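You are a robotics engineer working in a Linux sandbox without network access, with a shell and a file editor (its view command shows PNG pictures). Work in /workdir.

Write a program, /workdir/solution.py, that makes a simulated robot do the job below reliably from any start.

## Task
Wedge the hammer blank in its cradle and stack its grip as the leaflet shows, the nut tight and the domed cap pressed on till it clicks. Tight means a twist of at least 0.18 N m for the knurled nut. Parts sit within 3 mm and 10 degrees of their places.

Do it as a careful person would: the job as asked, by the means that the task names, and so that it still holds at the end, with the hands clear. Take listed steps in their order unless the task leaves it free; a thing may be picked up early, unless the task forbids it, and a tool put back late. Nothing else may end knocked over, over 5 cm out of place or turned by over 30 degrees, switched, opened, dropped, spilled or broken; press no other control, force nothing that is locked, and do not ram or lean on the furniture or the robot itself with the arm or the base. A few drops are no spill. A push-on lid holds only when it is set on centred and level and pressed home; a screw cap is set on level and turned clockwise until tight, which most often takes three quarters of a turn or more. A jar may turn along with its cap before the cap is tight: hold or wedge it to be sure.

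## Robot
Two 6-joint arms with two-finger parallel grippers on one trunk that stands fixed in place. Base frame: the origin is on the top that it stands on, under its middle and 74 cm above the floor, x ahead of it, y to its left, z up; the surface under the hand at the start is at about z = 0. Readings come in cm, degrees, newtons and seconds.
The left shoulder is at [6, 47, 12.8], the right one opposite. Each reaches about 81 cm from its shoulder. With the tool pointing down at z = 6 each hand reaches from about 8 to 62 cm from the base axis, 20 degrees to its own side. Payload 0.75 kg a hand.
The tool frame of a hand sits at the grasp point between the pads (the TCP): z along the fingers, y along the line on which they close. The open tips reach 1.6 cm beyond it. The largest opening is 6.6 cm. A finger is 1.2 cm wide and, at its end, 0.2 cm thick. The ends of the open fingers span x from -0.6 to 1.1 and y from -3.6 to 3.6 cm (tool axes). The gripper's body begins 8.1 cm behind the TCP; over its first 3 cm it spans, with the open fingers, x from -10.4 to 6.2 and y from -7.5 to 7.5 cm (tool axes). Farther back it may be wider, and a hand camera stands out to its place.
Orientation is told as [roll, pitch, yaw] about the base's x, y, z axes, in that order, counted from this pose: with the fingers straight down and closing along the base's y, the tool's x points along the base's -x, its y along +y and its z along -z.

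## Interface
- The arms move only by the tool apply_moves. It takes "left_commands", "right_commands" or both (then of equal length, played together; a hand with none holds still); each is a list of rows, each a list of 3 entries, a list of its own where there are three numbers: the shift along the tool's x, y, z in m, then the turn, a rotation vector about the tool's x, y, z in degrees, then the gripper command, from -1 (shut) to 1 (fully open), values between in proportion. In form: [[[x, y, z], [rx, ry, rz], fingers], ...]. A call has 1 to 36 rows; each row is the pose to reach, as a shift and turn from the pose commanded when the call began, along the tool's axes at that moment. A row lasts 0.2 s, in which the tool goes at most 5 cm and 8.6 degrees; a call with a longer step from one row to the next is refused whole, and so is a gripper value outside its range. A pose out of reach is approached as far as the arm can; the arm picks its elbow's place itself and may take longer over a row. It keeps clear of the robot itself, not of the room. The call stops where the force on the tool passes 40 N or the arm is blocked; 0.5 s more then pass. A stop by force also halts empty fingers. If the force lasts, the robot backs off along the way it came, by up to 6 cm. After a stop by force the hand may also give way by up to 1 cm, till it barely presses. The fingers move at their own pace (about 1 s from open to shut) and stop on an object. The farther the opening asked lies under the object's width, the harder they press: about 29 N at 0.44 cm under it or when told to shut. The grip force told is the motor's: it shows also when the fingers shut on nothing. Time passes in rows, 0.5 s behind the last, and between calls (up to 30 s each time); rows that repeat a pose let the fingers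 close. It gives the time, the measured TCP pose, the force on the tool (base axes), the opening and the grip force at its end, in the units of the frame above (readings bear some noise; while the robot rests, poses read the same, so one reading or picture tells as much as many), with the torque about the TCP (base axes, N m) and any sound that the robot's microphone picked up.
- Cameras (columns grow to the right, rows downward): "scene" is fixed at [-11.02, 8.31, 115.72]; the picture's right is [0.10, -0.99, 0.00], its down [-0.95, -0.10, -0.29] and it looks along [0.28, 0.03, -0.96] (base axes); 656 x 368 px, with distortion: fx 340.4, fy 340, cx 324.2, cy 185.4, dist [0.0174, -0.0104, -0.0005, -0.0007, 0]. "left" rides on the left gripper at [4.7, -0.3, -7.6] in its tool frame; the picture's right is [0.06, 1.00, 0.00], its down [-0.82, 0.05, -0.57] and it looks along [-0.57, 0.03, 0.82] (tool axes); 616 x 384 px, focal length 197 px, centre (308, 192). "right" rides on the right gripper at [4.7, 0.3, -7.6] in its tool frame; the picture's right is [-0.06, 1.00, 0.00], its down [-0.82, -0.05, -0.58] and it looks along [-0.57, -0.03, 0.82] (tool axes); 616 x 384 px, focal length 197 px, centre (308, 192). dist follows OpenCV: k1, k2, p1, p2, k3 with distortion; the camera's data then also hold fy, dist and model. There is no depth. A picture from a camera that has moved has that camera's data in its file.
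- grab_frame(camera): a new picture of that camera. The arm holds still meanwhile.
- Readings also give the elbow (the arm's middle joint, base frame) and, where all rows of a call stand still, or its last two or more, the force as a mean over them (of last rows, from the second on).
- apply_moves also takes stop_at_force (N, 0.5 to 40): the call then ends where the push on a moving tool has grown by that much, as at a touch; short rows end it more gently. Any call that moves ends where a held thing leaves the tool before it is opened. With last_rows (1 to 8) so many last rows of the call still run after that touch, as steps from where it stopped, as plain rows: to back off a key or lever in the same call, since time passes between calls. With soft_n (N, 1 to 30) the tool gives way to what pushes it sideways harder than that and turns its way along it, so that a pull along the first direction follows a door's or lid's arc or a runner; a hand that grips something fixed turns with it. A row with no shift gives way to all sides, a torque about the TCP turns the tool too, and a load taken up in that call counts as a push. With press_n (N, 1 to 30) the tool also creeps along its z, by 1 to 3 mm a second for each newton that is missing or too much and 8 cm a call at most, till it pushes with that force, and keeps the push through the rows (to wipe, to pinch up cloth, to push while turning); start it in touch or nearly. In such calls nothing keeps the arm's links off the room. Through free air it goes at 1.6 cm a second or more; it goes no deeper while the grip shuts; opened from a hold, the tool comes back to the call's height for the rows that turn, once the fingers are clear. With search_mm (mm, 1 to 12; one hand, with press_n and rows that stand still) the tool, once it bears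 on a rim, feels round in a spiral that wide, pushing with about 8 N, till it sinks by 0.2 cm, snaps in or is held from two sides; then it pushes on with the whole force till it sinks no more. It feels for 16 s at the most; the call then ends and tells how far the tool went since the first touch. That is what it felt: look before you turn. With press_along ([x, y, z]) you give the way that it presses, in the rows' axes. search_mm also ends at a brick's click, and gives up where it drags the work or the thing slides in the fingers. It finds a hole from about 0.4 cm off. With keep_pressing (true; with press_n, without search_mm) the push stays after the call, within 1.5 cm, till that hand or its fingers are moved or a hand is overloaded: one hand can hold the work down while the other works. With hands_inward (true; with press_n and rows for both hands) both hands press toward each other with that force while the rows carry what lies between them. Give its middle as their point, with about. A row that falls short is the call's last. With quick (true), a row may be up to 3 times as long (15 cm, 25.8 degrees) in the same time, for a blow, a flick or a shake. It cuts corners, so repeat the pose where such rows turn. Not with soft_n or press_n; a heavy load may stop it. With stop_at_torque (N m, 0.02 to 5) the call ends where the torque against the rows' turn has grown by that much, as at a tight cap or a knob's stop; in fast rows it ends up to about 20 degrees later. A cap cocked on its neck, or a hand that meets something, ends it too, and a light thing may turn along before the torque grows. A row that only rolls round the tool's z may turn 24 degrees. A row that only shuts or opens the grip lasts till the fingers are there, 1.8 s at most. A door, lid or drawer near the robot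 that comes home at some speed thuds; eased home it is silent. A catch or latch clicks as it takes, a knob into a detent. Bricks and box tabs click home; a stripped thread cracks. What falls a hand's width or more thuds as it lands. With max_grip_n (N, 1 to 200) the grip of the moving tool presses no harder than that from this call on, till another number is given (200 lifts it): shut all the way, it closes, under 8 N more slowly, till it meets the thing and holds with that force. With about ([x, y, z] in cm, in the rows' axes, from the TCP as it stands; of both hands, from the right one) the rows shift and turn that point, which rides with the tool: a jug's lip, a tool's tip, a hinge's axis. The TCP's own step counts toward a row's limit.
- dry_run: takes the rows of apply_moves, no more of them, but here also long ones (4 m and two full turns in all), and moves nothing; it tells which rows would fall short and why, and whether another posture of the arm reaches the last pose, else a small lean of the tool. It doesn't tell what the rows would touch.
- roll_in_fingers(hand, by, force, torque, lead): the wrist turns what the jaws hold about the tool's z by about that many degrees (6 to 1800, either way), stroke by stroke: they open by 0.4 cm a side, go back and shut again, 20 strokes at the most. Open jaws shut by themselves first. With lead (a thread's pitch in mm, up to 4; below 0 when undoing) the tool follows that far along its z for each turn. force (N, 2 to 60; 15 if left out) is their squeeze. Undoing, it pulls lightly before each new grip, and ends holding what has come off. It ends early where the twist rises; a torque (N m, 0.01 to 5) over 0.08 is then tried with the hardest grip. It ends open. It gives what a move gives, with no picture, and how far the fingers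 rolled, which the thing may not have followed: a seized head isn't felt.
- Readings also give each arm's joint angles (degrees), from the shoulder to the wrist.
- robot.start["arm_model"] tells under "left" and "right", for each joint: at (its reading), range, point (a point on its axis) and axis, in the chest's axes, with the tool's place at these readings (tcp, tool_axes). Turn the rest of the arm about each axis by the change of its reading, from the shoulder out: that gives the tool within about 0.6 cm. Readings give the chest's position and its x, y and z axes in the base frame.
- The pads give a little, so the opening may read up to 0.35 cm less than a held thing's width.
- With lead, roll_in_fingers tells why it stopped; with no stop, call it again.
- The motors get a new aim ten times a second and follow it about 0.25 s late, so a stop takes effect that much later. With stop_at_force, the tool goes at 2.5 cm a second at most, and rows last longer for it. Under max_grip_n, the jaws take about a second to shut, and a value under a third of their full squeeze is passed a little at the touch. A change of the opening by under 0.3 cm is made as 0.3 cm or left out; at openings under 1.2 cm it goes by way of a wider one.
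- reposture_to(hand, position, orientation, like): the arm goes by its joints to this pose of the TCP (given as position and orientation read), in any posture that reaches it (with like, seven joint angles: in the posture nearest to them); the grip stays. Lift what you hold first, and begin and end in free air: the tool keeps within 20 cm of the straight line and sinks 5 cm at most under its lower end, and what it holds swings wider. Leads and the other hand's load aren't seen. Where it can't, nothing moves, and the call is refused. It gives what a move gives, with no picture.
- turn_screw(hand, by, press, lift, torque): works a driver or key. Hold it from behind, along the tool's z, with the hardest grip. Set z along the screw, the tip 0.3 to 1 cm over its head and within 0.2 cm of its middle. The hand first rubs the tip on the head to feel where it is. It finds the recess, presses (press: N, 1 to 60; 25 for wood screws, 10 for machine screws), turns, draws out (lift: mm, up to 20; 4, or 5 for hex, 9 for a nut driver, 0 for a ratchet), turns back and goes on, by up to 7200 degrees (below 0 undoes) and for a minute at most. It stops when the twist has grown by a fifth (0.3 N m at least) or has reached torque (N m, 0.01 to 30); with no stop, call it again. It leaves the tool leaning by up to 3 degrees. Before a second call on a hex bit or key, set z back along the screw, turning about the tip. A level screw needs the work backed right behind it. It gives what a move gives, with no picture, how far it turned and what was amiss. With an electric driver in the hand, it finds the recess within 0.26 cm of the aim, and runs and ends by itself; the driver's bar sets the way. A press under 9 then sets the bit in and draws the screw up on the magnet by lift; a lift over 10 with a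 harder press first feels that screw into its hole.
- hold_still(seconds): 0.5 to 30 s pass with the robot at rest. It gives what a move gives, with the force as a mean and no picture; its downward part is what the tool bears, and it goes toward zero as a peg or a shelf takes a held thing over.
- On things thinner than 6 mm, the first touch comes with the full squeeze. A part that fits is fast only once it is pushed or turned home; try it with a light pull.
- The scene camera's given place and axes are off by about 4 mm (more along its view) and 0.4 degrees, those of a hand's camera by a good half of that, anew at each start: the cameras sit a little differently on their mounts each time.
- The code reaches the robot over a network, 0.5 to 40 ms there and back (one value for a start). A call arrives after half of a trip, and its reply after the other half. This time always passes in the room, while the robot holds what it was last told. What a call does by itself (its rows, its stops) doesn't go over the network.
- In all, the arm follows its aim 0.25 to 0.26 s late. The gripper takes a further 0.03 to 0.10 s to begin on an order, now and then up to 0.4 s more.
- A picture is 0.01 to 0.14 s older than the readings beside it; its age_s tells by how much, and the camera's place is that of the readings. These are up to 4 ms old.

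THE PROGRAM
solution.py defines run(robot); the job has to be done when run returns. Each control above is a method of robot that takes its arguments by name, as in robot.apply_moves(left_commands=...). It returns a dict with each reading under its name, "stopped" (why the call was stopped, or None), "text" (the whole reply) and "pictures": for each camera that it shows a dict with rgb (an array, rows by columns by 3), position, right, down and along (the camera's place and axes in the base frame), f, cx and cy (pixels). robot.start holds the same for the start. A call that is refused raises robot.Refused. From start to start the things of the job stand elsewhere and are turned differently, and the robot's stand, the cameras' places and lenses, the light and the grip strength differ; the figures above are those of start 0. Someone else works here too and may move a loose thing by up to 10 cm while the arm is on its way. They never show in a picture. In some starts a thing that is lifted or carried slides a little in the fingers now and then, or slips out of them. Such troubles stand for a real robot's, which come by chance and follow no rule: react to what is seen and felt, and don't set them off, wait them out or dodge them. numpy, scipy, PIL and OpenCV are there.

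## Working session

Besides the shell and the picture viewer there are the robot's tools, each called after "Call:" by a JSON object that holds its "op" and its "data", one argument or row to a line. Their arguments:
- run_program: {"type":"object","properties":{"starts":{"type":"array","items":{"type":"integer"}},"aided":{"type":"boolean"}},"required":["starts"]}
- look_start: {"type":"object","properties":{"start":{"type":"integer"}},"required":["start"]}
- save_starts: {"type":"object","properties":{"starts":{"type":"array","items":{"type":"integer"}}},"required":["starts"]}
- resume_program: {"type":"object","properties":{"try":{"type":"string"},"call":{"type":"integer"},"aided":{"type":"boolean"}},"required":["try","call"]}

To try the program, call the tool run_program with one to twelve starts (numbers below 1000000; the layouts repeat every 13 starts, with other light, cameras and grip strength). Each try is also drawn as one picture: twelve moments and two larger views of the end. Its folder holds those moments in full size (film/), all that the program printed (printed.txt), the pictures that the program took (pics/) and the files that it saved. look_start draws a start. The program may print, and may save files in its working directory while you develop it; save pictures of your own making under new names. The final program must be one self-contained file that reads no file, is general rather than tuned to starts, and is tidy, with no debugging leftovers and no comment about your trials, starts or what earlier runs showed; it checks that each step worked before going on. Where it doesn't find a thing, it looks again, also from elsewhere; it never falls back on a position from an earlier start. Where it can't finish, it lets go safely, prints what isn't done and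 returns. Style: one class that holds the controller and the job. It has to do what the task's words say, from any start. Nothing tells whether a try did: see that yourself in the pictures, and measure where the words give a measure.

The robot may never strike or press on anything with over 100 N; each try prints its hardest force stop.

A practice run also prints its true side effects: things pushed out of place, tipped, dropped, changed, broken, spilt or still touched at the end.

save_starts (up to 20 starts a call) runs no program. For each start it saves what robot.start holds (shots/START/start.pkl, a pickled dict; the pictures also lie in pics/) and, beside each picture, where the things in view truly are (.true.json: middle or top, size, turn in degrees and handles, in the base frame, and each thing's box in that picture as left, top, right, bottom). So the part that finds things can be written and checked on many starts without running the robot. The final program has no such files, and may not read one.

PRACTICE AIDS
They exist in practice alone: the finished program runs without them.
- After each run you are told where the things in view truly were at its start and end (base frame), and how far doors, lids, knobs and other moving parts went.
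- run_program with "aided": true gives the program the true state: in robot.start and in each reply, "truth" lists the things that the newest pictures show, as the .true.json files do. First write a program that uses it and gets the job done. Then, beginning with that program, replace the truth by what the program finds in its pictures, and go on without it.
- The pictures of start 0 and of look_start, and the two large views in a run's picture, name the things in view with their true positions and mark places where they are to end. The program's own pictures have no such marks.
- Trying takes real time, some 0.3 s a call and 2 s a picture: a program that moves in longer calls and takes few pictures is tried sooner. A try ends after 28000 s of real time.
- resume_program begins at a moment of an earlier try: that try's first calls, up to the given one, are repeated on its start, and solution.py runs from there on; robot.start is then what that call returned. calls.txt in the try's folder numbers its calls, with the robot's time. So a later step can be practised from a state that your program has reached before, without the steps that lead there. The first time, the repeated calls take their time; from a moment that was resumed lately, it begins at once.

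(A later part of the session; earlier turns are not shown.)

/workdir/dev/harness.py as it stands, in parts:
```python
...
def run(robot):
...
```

Call:
{"op": "run_program", "data": {
  "starts": [0,1,2,3,4,5,6,7,8,9,10,11],
  "aided": true
}}

```text
start 0: the program crashed; ended at 0 s after 0 calls; force stops 0; side effects: none; picture: runs/005_start0/film.png
truly, at the start (base frame, cm): forged hammer blank middle [32.8, 23.6, 9.4], turned -85.0 degrees; oak wedge middle [27.5, 0.5, 2.3], turned -88.0 degrees; brass guard middle [1.3, -15.9, 0.4], turned -136.0 degrees; horn spacer middle [1.9, 18.5, 0.5], turned -65.0 degrees; fiber spacer middle [21.9, -11.4, 0.4], turned -127.0 degrees; leather washer middle [22.6, 41.6, 0.6], turned -90.0 degrees; leather washer middle [10.6, -0.8, 0.6], turned -78.0 degrees; bone ring middle [-0.7, 26.7, 0.6], turned -66.0 degrees; leather washer middle [16.4, -25.2, 0.6], turned -62.0 degrees; leather washer middle [11.1, 22.4, 0.6], turned -142.0 degrees; fiber spacer middle [19.0, 36.3, 0.4], turned -75.0 degrees; horn spacer middle [0.9, -10.0, 0.5], turned -97.0 degrees; steel pommel middle [25.0, 26.4, 0.5], turned -134.0 degrees; knurled nut middle [22.7, -2.9, 0.6], turned -61.0 degrees; domed cap middle [22.6, -20.9, 0.8], turned -70.0 degrees; mug middle [49.0, -39.5, 4.8], turned -99.0 degrees
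truly, at the end (base frame, cm): forged hammer blank middle [32.8, 23.6, 9.4], turned -85.0 degrees; oak wedge middle [27.5, 0.5, 2.3], turned -88.0 degrees; brass guard middle [1.3, -15.9, 0.4], turned -136.0 degrees; horn spacer middle [1.9, 18.5, 0.5], turned -65.0 degrees; fiber spacer middle [21.9, -11.4, 0.4], turned -127.0 degrees; leather washer middle [22.6, 41.6, 0.6], turned -90.0 degrees; leather washer middle [10.6, -0.8, 0.6], turned -78.0 degrees; bone ring middle [-0.7, 26.7, 0.6], turned -66.0 degrees; leather washer middle [16.4, -25.2, 0.6], turned -62.0 degrees; leather washer middle [11.1, 22.4, 0.6], turned -142.0 degrees; fiber spacer middle [19.0, 36.3, 0.4], turned -75.0 degrees; horn spacer middle [0.9, -10.0, 0.5], turned -97.0 degrees; steel pommel middle [25.0, 26.4, 0.5], turned -134.0 degrees; knurled nut middle [22.7, -2.9, 0.6], turned -61.0 degrees; domed cap middle [22.6, -20.9, 0.8], turned -70.0 degrees; mug middle [49.0, -39.5, 4.8], turned -99.0 degrees
Traceback (most recent call last):
  File "solution.py", line 14
    SH={'left':np.array([6,47,12.8]),'right':np.array([6,-47,12.8])}
    ^^
IndentationError: expected an indented block after function definition on line 13

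start 1: the program crashed; ended at 0 s after 0 calls; force stops 0; side effects: none; picture: runs/005_start1/film.png
truly, at the start (base frame, cm): forged hammer blank middle [34.4, 19.9, 9.4], turned -107.0 degrees; oak wedge middle [19.0, -22.1, 2.3], turned -70.0 degrees; brass guard middle [2.0, -26.2, 0.4], turned -84.0 degrees; horn spacer middle [12.4, 10.2, 0.5], turned -86.0 degrees; fiber spacer middle [27.5, -25.6, 0.4], turned -128.0 degrees; leather washer middle [28.9, 24.5, 0.6], turned -84.0 degrees; leather washer middle [7.4, -21.9, 0.6], turned -70.0 degrees; bone ring middle [1.0, 26.6, 0.6], turned -62.0 degrees; leather washer middle [24.5, -35.7, 0.6], turned -76.0 degrees; leather washer middle [4.8, 10.4, 0.6], turned -107.0 degrees; fiber spacer middle [16.4, 32.6, 0.4], turned -93.0 degrees; horn spacer middle [7.0, -27.9, 0.5], turned -77.0 degrees; steel pommel middle [22.5, 28.7, 0.5], turned -65.0 degrees; knurled nut middle [13.2, -21.8, 0.6], turned -116.0 degrees; domed cap middle [29.3, -21.0, 0.8], turned -110.0 degrees; mug middle [49.0, -49.5, 4.8], turned -99.0 degrees
truly, at the end (base frame, cm): forged hammer blank middle [34.4, 19.9, 9.4], turned -107.0 degrees; oak wedge middle [19.0, -22.1, 2.3], turned -70.0 degrees; brass guard middle [2.0, -26.2, 0.4], turned -84.0 degrees; horn spacer middle [12.4, 10.2, 0.5], turned -86.0 degrees; fiber spacer middle [27.5, -25.6, 0.4], turned -128.0 degrees; leather washer middle [28.9, 24.5, 0.6], turned -84.0 degrees; leather washer middle [7.4, -21.9, 0.6], turned -70.0 degrees; bone ring middle [1.0, 26.6, 0.6], turned -62.0 degrees; leather washer middle [24.5, -35.7, 0.6], turned -76.0 degrees; leather washer middle [4.8, 10.4, 0.6], turned -107.0 degrees; fiber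 spacer middle [16.4, 32.6, 0.4], turned -93.0 degrees; horn spacer middle [7.0, -27.9, 0.5], turned -77.0 degrees; steel pommel middle [22.5, 28.7, 0.5], turned -65.0 degrees; knurled nut middle [13.2, -21.8, 0.6], turned -116.0 degrees; domed cap middle [29.3, -21.0, 0.8], turned -110.0 degrees; mug middle [49.0, -49.5, 4.8], turned -99.0 degrees
Traceback (most recent call last):
  File "solution.py", line 14
    SH={'left':np.array([6,47,12.8]),'right':np.array([6,-47,12.8])}
    ^^
IndentationError: expected an indented block after function definition on line 13

start 2: the program crashed; ended at 0 s after 0 calls; force stops 0; side effects: none; picture: runs/005_start2/film.png
truly, at the start (base frame, cm): forged hammer blank middle [25.9, 16.5, 9.4], turned -80.0 degrees; oak wedge middle [33.9, -8.0, 2.3], turned -89.0 degrees; brass guard middle [8.8, -33.3, 0.4], turned -145.0 degrees; horn spacer middle [0.2, 10.4, 0.5], turned -102.0 degrees; fiber spacer middle [20.0, -19.2, 0.4], turned -107.0 degrees; leather washer middle [26.2, 30.7, 0.6], turned -67.0 degrees; leather washer middle [2.6, -17.8, 0.6], turned -37.0 degrees; bone ring middle [10.1, 30.4, 0.6], turned -87.0 degrees; leather washer middle [8.8, -20.0, 0.6], turned -69.0 degrees; leather washer middle [17.4, 19.6, 0.6], turned -81.0 degrees; fiber spacer middle [20.1, 28.8, 0.4], turned -70.0 degrees; horn spacer middle [21.3, -25.5, 0.5], turned -44.0 degrees; steel pommel middle [2.0, 28.8, 0.5], turned -100.0 degrees; knurled nut middle [11.6, -9.1, 0.6], turned -59.0 degrees; domed cap middle [14.9, -14.4, 0.8], turned -84.0 degrees; mug middle [49.0, -44.5, 4.8], turned -99.0 degrees
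truly, at the end (base frame, cm): forged hammer blank middle [25.9, 16.5, 9.4], turned -80.0 degrees; oak wedge middle [33.9, -8.0, 2.3], turned -89.0 degrees; brass guard middle [8.8, -33.3, 0.4], turned -145.0 degrees; horn spacer middle [0.2, 10.4, 0.5], turned -102.0 degrees; fiber spacer middle [20.0, -19.2, 0.4], turned -107.0 degrees; leather washer middle [26.2, 30.7, 0.6], turned -67.0 degrees; leather washer middle [2.6, -17.8, 0.6], turned -37.0 degrees; bone ring middle [10.1, 30.4, 0.6], turned -87.0 degrees; leather washer middle [8.8, -20.0, 0.6], turned -69.0 degrees; leather washer middle [17.4, 19.6, 0.6], turned -81.0 degrees; fiber spacer middle [20.1, 28.8, 0.4], turned -70.0 degrees; horn spacer middle [21.3, -25.5, 0.5], turned -44.0 degrees; steel pommel middle [2.0, 28.8, 0.5], turned -100.0 degrees; knurled nut middle [11.6, -9.1, 0.6], turned -59.0 degrees; domed cap middle [14.9, -14.4, 0.8], turned -84.0 degrees; mug middle [49.0, -44.5, 4.8], turned -99.0 degrees
Traceback (most recent call last):
  File "solution.py", line 14
    SH={'left':np.array([6,47,12.8]),'right':np.array([6,-47,12.8])}
    ^^
IndentationError: expected an indented block after function definition on line 13

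start 3: the program crashed; ended at 0 s after 0 calls; force stops 0; side effects: none; picture: runs/005_start3/film.png
truly, at the start (base frame, cm): forged hammer blank middle [23.1, 23.9, 9.4], turned -91.0 degrees; oak wedge middle [33.9, -8.3, 2.3], turned -127.0 degrees; brass guard middle [-3.1, -29.1, 0.4], turned -116.0 degrees; horn spacer middle [3.3, 11.4, 0.5], turned -57.0 degrees; fiber spacer middle [7.0, -22.2, 0.4], turned -58.0 degrees; leather washer middle [6.6, 21.1, 0.6], turned -86.0 degrees; leather washer middle [9.4, -9.1, 0.6], turned -44.0 degrees; bone ring middle [-1.2, 23.8, 0.6], turned -72.0 degrees; leather washer middle [7.8, -34.2, 0.6], turned -71.0 degrees; leather washer middle [12.3, 17.0, 0.6], turned -95.0 degrees; fiber spacer middle [5.7, 34.4, 0.4], turned -52.0 degrees; horn spacer middle [1.4, -17.0, 0.5], turned -116.0 degrees; steel pommel middle [28.9, 15.6, 0.5], turned -87.0 degrees; knurled nut middle [17.9, -22.4, 0.6], turned -108.0 degrees; domed cap middle [21.5, -28.6, 0.8], turned -107.0 degrees; mug middle [49.0, -49.5, 4.8], turned -99.0 degrees
truly, at the end (base frame, cm): forged hammer blank middle [23.1, 23.9, 9.4], turned -91.0 degrees; oak wedge middle [33.9, -8.3, 2.3], turned -127.0 degrees; brass guard middle [-3.1, -29.1, 0.4], turned -116.0 degrees; horn spacer middle [3.3, 11.4, 0.5], turned -57.0 degrees; fiber spacer middle [7.0, -22.2, 0.4], turned -58.0 degrees; leather washer middle [6.6, 21.1, 0.6], turned -86.0 degrees; leather washer middle [9.4, -9.1, 0.6], turned -44.0 degrees; bone ring middle [-1.2, 23.8, 0.6], turned -72.0 degrees; leather washer middle [7.8, -34.2, 0.6], turned -71.0 degrees; leather washer middle [12.3, 17.0, 0.6], turned -95.0 degrees; fiber spacer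 middle [5.7, 34.4, 0.4], turned -52.0 degrees; horn spacer middle [1.4, -17.0, 0.5], turned -116.0 degrees; steel pommel middle [28.9, 15.6, 0.5], turned -87.0 degrees; knurled nut middle [17.9, -22.4, 0.6], turned -108.0 degrees; domed cap middle [21.5, -28.6, 0.8], turned -107.0 degrees; mug middle [49.0, -49.5, 4.8], turned -99.0 degrees
Traceback (most recent call last):
  File "solution.py", line 14
    SH={'left':np.array([6,47,12.8]),'right':np.array([6,-47,12.8])}
    ^^
IndentationError: expected an indented block after function definition on line 13

start 4: the program crashed; ended at 0 s after 0 calls; force stops 0; side effects: none; picture: runs/005_start4/film.png
truly, at the start (base frame, cm): forged hammer blank middle [27.2, 24.1, 9.4], turned -89.0 degrees; oak wedge middle [28.5, -13.6, 2.3], turned -110.0 degrees; brass guard middle [7.3, -32.8, 0.4], turned -115.0 degrees; horn spacer middle [11.7, 9.7, 0.5], turned -113.0 degrees; fiber spacer middle [20.7, -22.4, 0.4], turned -110.0 degrees; leather washer middle [26.8, 40.1, 0.6], turned -124.0 degrees; leather washer middle [5.9, -19.9, 0.6], turned -70.0 degrees; bone ring middle [7.1, 29.0, 0.6], turned -79.0 degrees; leather washer middle [13.8, -33.1, 0.6], turned -60.0 degrees; leather washer middle [5.2, 8.9, 0.6], turned -134.0 degrees; fiber spacer middle [11.8, 29.6, 0.4], turned -92.0 degrees; horn spacer middle [17.8, -15.5, 0.5], turned -94.0 degrees; steel pommel middle [17.6, 28.2, 0.5], turned -94.0 degrees; knurled nut middle [3.1, -14.6, 0.6], turned -92.0 degrees; domed cap middle [19.9, -27.2, 0.8], turned -65.0 degrees; mug middle [49.0, -44.5, 4.8], turned -99.0 degrees
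truly, at the end (base frame, cm): forged hammer blank middle [27.2, 24.1, 9.4], turned -89.0 degrees; oak wedge middle [28.5, -13.6, 2.3], turned -110.0 degrees; brass guard middle [7.3, -32.8, 0.4], turned -115.0 degrees; horn spacer middle [11.7, 9.7, 0.5], turned -113.0 degrees; fiber spacer middle [20.7, -22.4, 0.4], turned -110.0 degrees; leather washer middle [26.8, 40.1, 0.6], turned -124.0 degrees; leather washer middle [5.9, -19.9, 0.6], turned -70.0 degrees; bone ring middle [7.1, 29.0, 0.6], turned -79.0 degrees; leather washer middle [13.8, -33.1, 0.6], turned -60.0 degrees; leather washer middle [5.2, 8.9, 0.6], turned -134.0 degrees; fiber spacer middle [11.8, 29.6, 0.4], turned -92.0 degrees; horn spacer middle [17.8, -15.5, 0.5], turned -94.0 degrees; steel pommel middle [17.6, 28.2, 0.5], turned -94.0 degrees; knurled nut middle [3.1, -14.6, 0.6], turned -92.0 degrees; domed cap middle [19.9, -27.2, 0.8], turned -65.0 degrees; mug middle [49.0, -44.5, 4.8], turned -99.0 degrees
Traceback (most recent call last):
  File "solution.py", line 14
    SH={'left':np.array([6,47,12.8]),'right':np.array([6,-47,12.8])}
    ^^
IndentationError: expected an indented block after function definition on line 13

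start 5: the program crashed; ended at 0 s after 0 calls; force stops 0; side effects: none; picture: runs/005_start5/film.png
truly, at the start (base frame, cm): forged hammer blank middle [31.3, 12.5, 9.4], turned -74.0 degrees; oak wedge middle [14.0, -12.5, 2.3], turned -121.0 degrees; brass guard middle [2.7, -29.9, 0.4], turned -109.0 degrees; horn spacer middle [8.7, 22.1, 0.5], turned -66.0 degrees; fiber spacer middle [10.0, -22.9, 0.4], turned -122.0 degrees; leather washer middle [22.0, 19.9, 0.6], turned -143.0 degrees; leather washer middle [5.3, -10.6, 0.6], turned -63.0 degrees; bone ring middle [1.6, 13.5, 0.6], turned -96.0 degrees; leather washer middle [10.1, -32.8, 0.6], turned -95.0 degrees; leather washer middle [8.6, 4.8, 0.6], turned -87.0 degrees; fiber spacer middle [7.1, 30.1, 0.4], turned -104.0 degrees; horn spacer middle [21.3, -33.1, 0.5], turned -91.0 degrees; steel pommel middle [16.1, 25.7, 0.5], turned -82.0 degrees; knurled nut middle [19.2, -16.3, 0.6], turned -95.0 degrees; domed cap middle [21.7, -28.1, 0.8], turned -113.0 degrees; mug middle [49.0, -49.5, 4.8], turned -99.0 degrees
truly, at the end (base frame, cm): forged hammer blank middle [31.3, 12.5, 9.4], turned -74.0 degrees; oak wedge middle [14.0, -12.5, 2.3], turned -121.0 degrees; brass guard middle [2.7, -29.9, 0.4], turned -109.0 degrees; horn spacer middle [8.7, 22.1, 0.5], turned -66.0 degrees; fiber spacer middle [10.0, -22.9, 0.4], turned -122.0 degrees; leather washer middle [22.0, 19.9, 0.6], turned -143.0 degrees; leather washer middle [5.3, -10.6, 0.6], turned -63.0 degrees; bone ring middle [1.6, 13.5, 0.6], turned -96.0 degrees; leather washer middle [10.1, -32.8, 0.6], turned -95.0 degrees; leather washer middle [8.6, 4.8, 0.6], turned -87.0 degrees; fiber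 spacer middle [7.1, 30.1, 0.4], turned -104.0 degrees; horn spacer middle [21.3, -33.1, 0.5], turned -91.0 degrees; steel pommel middle [16.1, 25.7, 0.5], turned -82.0 degrees; knurled nut middle [19.2, -16.3, 0.6], turned -95.0 degrees; domed cap middle [21.7, -28.1, 0.8], turned -113.0 degrees; mug middle [49.0, -49.5, 4.8], turned -99.0 degrees
Traceback (most recent call last):
  File "solution.py", line 14
    SH={'left':np.array([6,47,12.8]),'right':np.array([6,-47,12.8])}
    ^^
IndentationError: expected an indented block after function definition on line 13

start 6: the program crashed; ended at 0 s after 0 calls; force stops 0; side effects: none; picture: runs/005_start6/film.png
truly, at the start (base frame, cm): forged hammer blank middle [25.6, 14.0, 9.4], turned -68.0 degrees; oak wedge middle [16.4, -20.3, 2.3], turned -130.0 degrees; brass guard middle [2.7, -33.5, 0.4], turned -121.0 degrees; horn spacer middle [7.7, 4.5, 0.5], turned -52.0 degrees; fiber spacer middle [6.5, -20.8, 0.4], turned -124.0 degrees; leather washer middle [20.3, 33.2, 0.6], turned -92.0 degrees; leather washer middle [14.4, -14.1, 0.6], turned -35.0 degrees; bone ring middle [1.1, 19.2, 0.6], turned -65.0 degrees; leather washer middle [8.8, -30.6, 0.6], turned -81.0 degrees; leather washer middle [16.1, 17.6, 0.6], turned -130.0 degrees; fiber spacer middle [7.6, 33.8, 0.4], turned -94.0 degrees; horn spacer middle [20.5, -26.1, 0.5], turned -79.0 degrees; steel pommel middle [15.9, 26.1, 0.5], turned -115.0 degrees; domed cap middle [29.3, -21.2, 0.8], turned -109.0 degrees; mug middle [49.0, -49.5, 4.8], turned -99.0 degrees; grip chart middle [44.4, -25.3, 13.3], turned -102.0 degrees
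truly, at the end (base frame, cm): forged hammer blank middle [25.6, 14.0, 9.4], turned -68.0 degrees; oak wedge middle [16.4, -20.3, 2.3], turned -130.0 degrees; brass guard middle [2.7, -33.5, 0.4], turned -121.0 degrees; horn spacer middle [7.7, 4.5, 0.5], turned -52.0 degrees; fiber spacer middle [6.5, -20.8, 0.4], turned -124.0 degrees; leather washer middle [20.3, 33.2, 0.6], turned -92.0 degrees; leather washer middle [14.4, -14.1, 0.6], turned -35.0 degrees; bone ring middle [1.1, 19.2, 0.6], turned -65.0 degrees; leather washer middle [8.8, -30.6, 0.6], turned -81.0 degrees; leather washer middle [16.1, 17.6, 0.6], turned -130.0 degrees; fiber spacer middle [7.6, 33.8, 0.4], turned -94.0 degrees; horn spacer middle [20.5, -26.1, 0.5], turned -79.0 degrees; steel pommel middle [15.9, 26.1, 0.5], turned -115.0 degrees; domed cap middle [29.3, -21.2, 0.8], turned -109.0 degrees; mug middle [49.0, -49.5, 4.8], turned -99.0 degrees; grip chart middle [44.4, -25.3, 13.3], turned -102.0 degrees
Traceback (most recent call last):
  File "solution.py", line 14
    SH={'left':np.array([6,47,12.8]),'right':np.array([6,-47,12.8])}
    ^^
IndentationError: expected an indented block after function definition on line 13

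start 7: the program crashed; ended at 0 s after 0 calls; force stops 0; side effects: none; picture: runs/005_start7/film.png
truly, at the start (base frame, cm): forged hammer blank middle [29.4, 23.2, 9.4], turned -107.0 degrees; oak wedge middle [22.3, -25.1, 2.3], turned -69.0 degrees; brass guard middle [1.7, -31.6, 0.4], turned -79.0 degrees; horn spacer middle [4.4, 10.4, 0.5], turned -49.0 degrees; fiber spacer middle [27.1, -20.6, 0.4], turned -114.0 degrees; leather washer middle [22.4, 29.2, 0.6], turned -99.0 degrees; leather washer middle [9.8, -21.5, 0.6], turned -90.0 degrees; leather washer middle [20.2, -34.4, 0.6], turned -88.0 degrees; leather washer middle [16.6, 16.7, 0.6], turned -89.0 degrees; horn spacer middle [11.6, -26.3, 0.5], turned -91.0 degrees; steel pommel middle [19.0, 22.9, 0.5], turned -101.0 degrees; knurled nut middle [16.6, -21.6, 0.6], turned -116.0 degrees; domed cap middle [27.1, -27.2, 0.8], turned -91.0 degrees; mug middle [49.0, -49.5, 4.8], turned -99.0 degrees; grip chart middle [47.0, -27.8, 13.3], turned -69.0 degrees; masking tape middle [49.0, 45.5, 1.3], turned -81.0 degrees
truly, at the end (base frame, cm): forged hammer blank middle [29.4, 23.2, 9.4], turned -107.0 degrees; oak wedge middle [22.3, -25.1, 2.3], turned -69.0 degrees; brass guard middle [1.7, -31.6, 0.4], turned -79.0 degrees; horn spacer middle [4.4, 10.4, 0.5], turned -49.0 degrees; fiber spacer middle [27.1, -20.6, 0.4], turned -114.0 degrees; leather washer middle [22.4, 29.2, 0.6], turned -99.0 degrees; leather washer middle [9.8, -21.5, 0.6], turned -90.0 degrees; leather washer middle [20.2, -34.4, 0.6], turned -88.0 degrees; leather washer middle [16.6, 16.7, 0.6], turned -89.0 degrees; horn spacer middle [11.6, -26.3, 0.5], turned -91.0 degrees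; steel pommel middle [19.0, 22.9, 0.5], turned -101.0 degrees; knurled nut middle [16.6, -21.6, 0.6], turned -116.0 degrees; domed cap middle [27.1, -27.2, 0.8], turned -91.0 degrees; mug middle [49.0, -49.5, 4.8], turned -99.0 degrees; grip chart middle [47.0, -27.8, 13.3], turned -69.0 degrees; masking tape middle [49.0, 45.5, 1.3], turned -81.0 degrees
Traceback (most recent call last):
  File "solution.py", line 14
    SH={'left':np.array([6,47,12.8]),'right':np.array([6,-47,12.8])}
    ^^
IndentationError: expected an indented block after function definition on line 13

start 8: the program crashed; ended at 0 s after 0 calls; force stops 0; side effects: none; picture: runs/005_start8/film.png
truly, at the start (base frame, cm): forged hammer blank middle [25.5, 27.1, 9.4], turned -64.0 degrees; oak wedge middle [19.1, -13.4, 2.3], turned -57.0 degrees; brass guard middle [0.4, -34.7, 0.4], turned -140.0 degrees; horn spacer middle [3.1, 9.6, 0.5], turned -92.0 degrees; fiber spacer middle [6.6, -12.3, 0.4], turned -94.0 degrees; leather washer middle [-2.2, 33.1, 0.6], turned -116.0 degrees; leather washer middle [9.7, -18.9, 0.6], turned -78.0 degrees; bone ring middle [-4.5, 23.6, 0.6], turned -79.0 degrees; leather washer middle [17.8, -25.1, 0.6], turned -82.0 degrees; leather washer middle [10.0, 16.0, 0.6], turned -80.0 degrees; fiber spacer middle [14.4, 33.2, 0.4], turned -83.0 degrees; horn spacer middle [-3.3, -11.7, 0.5], turned -71.0 degrees; steel pommel middle [9.5, 28.9, 0.5], turned -93.0 degrees; knurled nut middle [13.2, -13.3, 0.6], turned -77.0 degrees; domed cap middle [23.9, -21.9, 0.8], turned -102.0 degrees; leaflet middle [44.3, 12.8, 13.3], turned -91.0 degrees
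truly, at the end (base frame, cm): forged hammer blank middle [25.5, 27.1, 9.4], turned -64.0 degrees; oak wedge middle [19.1, -13.4, 2.3], turned -57.0 degrees; brass guard middle [0.4, -34.7, 0.4], turned -140.0 degrees; horn spacer middle [3.1, 9.6, 0.5], turned -92.0 degrees; fiber spacer middle [6.6, -12.3, 0.4], turned -94.0 degrees; leather washer middle [-2.2, 33.1, 0.6], turned -116.0 degrees; leather washer middle [9.7, -18.9, 0.6], turned -78.0 degrees; bone ring middle [-4.5, 23.6, 0.6], turned -79.0 degrees; leather washer middle [17.8, -25.1, 0.6], turned -82.0 degrees; leather washer middle [10.0, 16.0, 0.6], turned -80.0 degrees; fiber spacer middle [14.4, 33.2, 0.4], turned -83.0 degrees; horn spacer middle [-3.3, -11.7, 0.5], turned -71.0 degrees; steel pommel middle [9.5, 28.9, 0.5], turned -93.0 degrees; knurled nut middle [13.2, -13.3, 0.6], turned -77.0 degrees; domed cap middle [23.9, -21.9, 0.8], turned -102.0 degrees; leaflet middle [44.3, 12.8, 13.3], turned -91.0 degrees
Traceback (most recent call last):
  File "solution.py", line 14
    SH={'left':np.array([6,47,12.8]),'right':np.array([6,-47,12.8])}
    ^^
IndentationError: expected an indented block after function definition on line 13

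start 9: the program crashed; ended at 0 s after 0 calls; force stops 0; side effects: none; picture: runs/005_start9/film.png
truly, at the start (base frame, cm): forged hammer blank middle [32.4, 31.1, 9.4], turned -71.0 degrees; oak wedge middle [32.6, -6.5, 2.3], turned -105.0 degrees; brass guard middle [13.1, -33.0, 0.4], turned -135.0 degrees; horn spacer middle [1.3, 18.5, 0.5], turned -102.0 degrees; fiber spacer middle [28.2, -13.4, 0.4], turned -82.0 degrees; leather washer middle [23.0, 40.6, 0.6], turned -121.0 degrees; leather washer middle [16.9, -4.8, 0.6], turned -72.0 degrees; bone ring middle [5.3, 33.2, 0.6], turned -53.0 degrees; leather washer middle [3.3, -22.3, 0.6], turned -111.0 degrees; leather washer middle [13.5, 21.5, 0.6], turned -129.0 degrees; fiber spacer middle [18.0, 46.9, 0.4], turned -96.0 degrees; horn spacer middle [0.1, -9.1, 0.5], turned -51.0 degrees; steel pommel middle [24.2, 24.8, 0.5], turned -70.0 degrees; knurled nut middle [10.7, -4.7, 0.6], turned -104.0 degrees; domed cap middle [20.9, -13.9, 0.8], turned -111.0 degrees; mug middle [49.0, -39.5, 4.8], turned -99.0 degrees
truly, at the end (base frame, cm): forged hammer blank middle [32.4, 31.1, 9.4], turned -71.0 degrees; oak wedge middle [32.6, -6.5, 2.3], turned -105.0 degrees; brass guard middle [13.1, -33.0, 0.4], turned -135.0 degrees; horn spacer middle [1.3, 18.5, 0.5], turned -102.0 degrees; fiber spacer middle [28.2, -13.4, 0.4], turned -82.0 degrees; leather washer middle [23.0, 40.6, 0.6], turned -121.0 degrees; leather washer middle [16.9, -4.8, 0.6], turned -72.0 degrees; bone ring middle [5.3, 33.2, 0.6], turned -53.0 degrees; leather washer middle [3.3, -22.3, 0.6], turned -111.0 degrees; leather washer middle [13.5, 21.5, 0.6], turned -129.0 degrees;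 fiber spacer middle [18.0, 46.9, 0.4], turned -96.0 degrees; horn spacer middle [0.1, -9.1, 0.5], turned -51.0 degrees; steel pommel middle [24.2, 24.8, 0.5], turned -70.0 degrees; knurled nut middle [10.7, -4.7, 0.6], turned -104.0 degrees; domed cap middle [20.9, -13.9, 0.8], turned -111.0 degrees; mug middle [49.0, -39.5, 4.8], turned -99.0 degrees
Traceback (most recent call last):
  File "solution.py", line 14
    SH={'left':np.array([6,47,12.8]),'right':np.array([6,-47,12.8])}
    ^^
IndentationError: expected an indented block after function definition on line 13

start 10: the program crashed; ended at 0 s after 0 calls; force stops 0; side effects: none; picture: runs/005_start10/film.png
truly, at the start (base frame, cm): forged hammer blank middle [24.4, 27.1, 9.4], turned -100.0 degrees; oak wedge middle [21.5, -14.3, 2.3], turned -120.0 degrees; brass guard middle [-0.9, -35.3, 0.4], turned -134.0 degrees; horn spacer middle [12.1, 10.2, 0.5], turned -104.0 degrees; fiber spacer middle [25.8, -21.8, 0.4], turned -63.0 degrees; leather washer middle [15.6, 30.6, 0.6], turned -119.0 degrees; leather washer middle [1.7, -15.6, 0.6], turned -71.0 degrees; bone ring middle [-2.4, 13.8, 0.6], turned -104.0 degrees; leather washer middle [21.4, -37.6, 0.6], turned -94.0 degrees; leather washer middle [19.0, 11.2, 0.6], turned -97.0 degrees; fiber spacer middle [8.7, 20.3, 0.4], turned -51.0 degrees; horn spacer middle [8.5, -26.9, 0.5], turned -88.0 degrees; steel pommel middle [17.3, 23.6, 0.5], turned -82.0 degrees; knurled nut middle [19.8, -23.9, 0.6], turned -86.0 degrees; domed cap middle [25.8, -27.0, 0.8], turned -61.0 degrees; leaflet middle [39.1, 14.0, 13.3], turned -89.0 degrees
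truly, at the end (base frame, cm): forged hammer blank middle [24.4, 27.1, 9.4], turned -100.0 degrees; oak wedge middle [21.5, -14.3, 2.3], turned -120.0 degrees; brass guard middle [-0.9, -35.3, 0.4], turned -134.0 degrees; horn spacer middle [12.1, 10.2, 0.5], turned -104.0 degrees; fiber spacer middle [25.8, -21.8, 0.4], turned -63.0 degrees; leather washer middle [15.6, 30.6, 0.6], turned -119.0 degrees; leather washer middle [1.7, -15.6, 0.6], turned -71.0 degrees; bone ring middle [-2.4, 13.8, 0.6], turned -104.0 degrees; leather washer middle [21.4, -37.6, 0.6], turned -94.0 degrees; leather washer middle [19.0, 11.2, 0.6], turned -97.0 degrees; fiber spacer middle [8.7, 20.3, 0.4], turned -51.0 degrees; horn spacer middle [8.5, -26.9, 0.5], turned -88.0 degrees; steel pommel middle [17.3, 23.6, 0.5], turned -82.0 degrees; knurled nut middle [19.8, -23.9, 0.6], turned -86.0 degrees; domed cap middle [25.8, -27.0, 0.8], turned -61.0 degrees; leaflet middle [39.1, 14.0, 13.3], turned -89.0 degrees
Traceback (most recent call last):
  File "solution.py", line 14
    SH={'left':np.array([6,47,12.8]),'right':np.array([6,-47,12.8])}
    ^^
IndentationError: expected an indented block after function definition on line 13

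start 11: the program crashed; ended at 0 s after 0 calls; force stops 0; side effects: none; picture: runs/005_start11/film.png
truly, at the start (base frame, cm): forged hammer blank middle [33.3, 28.1, 9.4], turned -118.0 degrees; oak wedge middle [28.8, -3.5, 2.3], turned -109.0 degrees; brass guard middle [1.8, -21.7, 0.4], turned -137.0 degrees; horn spacer middle [6.1, 9.1, 0.5], turned -110.0 degrees; fiber spacer middle [27.0, -13.9, 0.4], turned -91.0 degrees; leather washer middle [25.9, 24.7, 0.6], turned -70.0 degrees; leather washer middle [13.1, -14.9, 0.6], turned -95.0 degrees; bone ring middle [-3.1, 21.5, 0.6], turned -69.0 degrees; leather washer middle [24.1, -22.6, 0.6], turned -69.0 degrees; leather washer middle [22.7, 13.6, 0.6], turned -133.0 degrees; fiber spacer middle [3.2, 34.7, 0.4], turned -91.0 degrees; horn spacer middle [8.0, -23.6, 0.5], turned -69.0 degrees; steel pommel middle [22.0, 32.4, 0.5], turned -92.0 degrees; knurled nut middle [20.1, -12.6, 0.6], turned -92.0 degrees; domed cap middle [25.5, -28.9, 0.8], turned -59.0 degrees; mug middle [49.0, -44.5, 4.8], turned -99.0 degrees
truly, at the end (base frame, cm): forged hammer blank middle [33.3, 28.1, 9.4], turned -118.0 degrees; oak wedge middle [28.8, -3.5, 2.3], turned -109.0 degrees; brass guard middle [1.8, -21.7, 0.4], turned -137.0 degrees; horn spacer middle [6.1, 9.1, 0.5], turned -110.0 degrees; fiber spacer middle [27.0, -13.9, 0.4], turned -91.0 degrees; leather washer middle [25.9, 24.7, 0.6], turned -70.0 degrees; leather washer middle [13.1, -14.9, 0.6], turned -95.0 degrees; bone ring middle [-3.1, 21.5, 0.6], turned -69.0 degrees; leather washer middle [24.1, -22.6, 0.6], turned -69.0 degrees; leather washer middle [22.7, 13.6, 0.6], turned -133.0 degrees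; fiber spacer middle [3.2, 34.7, 0.4], turned -91.0 degrees; horn spacer middle [8.0, -23.6, 0.5], turned -69.0 degrees; steel pommel middle [22.0, 32.4, 0.5], turned -92.0 degrees; knurled nut middle [20.1, -12.6, 0.6], turned -92.0 degrees; domed cap middle [25.5, -28.9, 0.8], turned -59.0 degrees; mug middle [49.0, -44.5, 4.8], turned -99.0 degrees
Traceback (most recent call last):
  File "solution.py", line 14
    SH={'left':np.array([6,47,12.8]),'right':np.array([6,-47,12.8])}
    ^^
IndentationError: expected an indented block after function definition on line 13
```

```bash
cd /workdir; rm -rf runs/005_*; sed -i '13d' dev/e2.py; sed -n 11,15p dev/e2.py; cat dev/e2.py dev/harness.py > solution.py; python3 - <<'EOF'
import solution as S, pickle, numpy as np
class Fake:
    Refused=KeyError
    def __init__(s): s.start=pickle.load(open('shots/8/start.pkl','rb'))
    def __getattr__(s,n): return lambda **k: s.start
import io,contextlib
b=io.StringIO()
with contextlib.redirect_stdout(b): S.run(Fake())
print('\n'.join(l[:52] for l in b.getvalue().split('\n')))
EOF
rm -f log.pkl
```

```text
def inv(T): return frame(-T[:3,:3].T@T[:3,3],T[:3,:3].T)
def ap(T,P): return np.asarray(P)@T[:3,:3].T+T[:3,3]
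SH={'left':np.array([6,47,12.8]),'right':np.array([6,-47,12.8])}
def Ry(a): c,s=np.cos(a),np.sin(a); return np.array([[c,0,s],[0,1,0],[-s,0,c]])
def Rz(a): c,s=np.cos(a),np.sin(a); return np.array([[c,-s,0],[s,c,0],[0,0,1]])
right [ 57.4 -10.4  87.7   0.  102.7  12.4] [ -7.12 
right [ 20.6 -17.9  94.8   0.  103.2  10.6] [-43.94 
left [-24.6 -16.5  93.5   0.  103.  -24.6] [-16.02  
left [-40.4 -20.1 101.9  11.9 107.7  52.3] [-31.81  
left [-56.3 -19.4  99.9   0.   99.5  33.7] [-47.71  
left [-71.6  -1.7  84.    0.   97.7  18.4] [-62.97  
left [-72.   -0.7  89.9  -4.7  76.6  18.5] [-63.38  
left [-64.1   2.8  74.7   0.  102.6 -64.1] [-55.53  
left [-78.   -4.2  92.6   0.   91.6 -33. ] [-69.42  
left [-66.4 -24.6 113.1 -13.8  97.4 -67.5] [-57.8   
left [-74.2   9.1  76.1   0.   94.8  60.8] [-65.65  
left [-75.3  14.5  74.7   5.3 110.1  15.7] [-66.67  
left [-56.3 -18.7  95.4   0.  103.2 -36.3] [-47.71  
left [-20.6 -17.9  94.8   0.  103.2 -10.6] [-11.96  
right [ 24.6 -16.5  93.5   0.  103.   24.6] [-39.88 
right [ 40.4 -20.1 101.9 -11.9 107.7 -52.3] [ -24.09
right [ 56.3 -19.4  99.9   0.   99.5 -33.7] [ -8.19 
right [ 71.6  -1.7  84.    0.   97.7 -18.4] [  7.07 
right [ 72.   -0.7  89.9   4.7  76.6 -18.5] [  7.48 
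right [ 64.1   2.8  74.7   0.  102.6  64.1] [ -0.37 
right [78.  -4.2 92.6  0.  91.6 33. ] [ 13.52 -53.28
right [ 66.4 -24.6 113.1  13.8  97.4  67.5] [  1.9  
right [ 74.2   9.1  76.1   0.   94.8 -60.8] [ 9.7500
right [ 75.3  14.5  74.7  -5.3 110.1 -15.7] [ 10.77 
right [ 56.3 -18.7  95.4   0.  103.2  36.3] [ -8.19 
right [ 20.6 -17.9  94.8   0.  103.2  10.6] [-43.94 
calls 53 real 1 cpu 2
```

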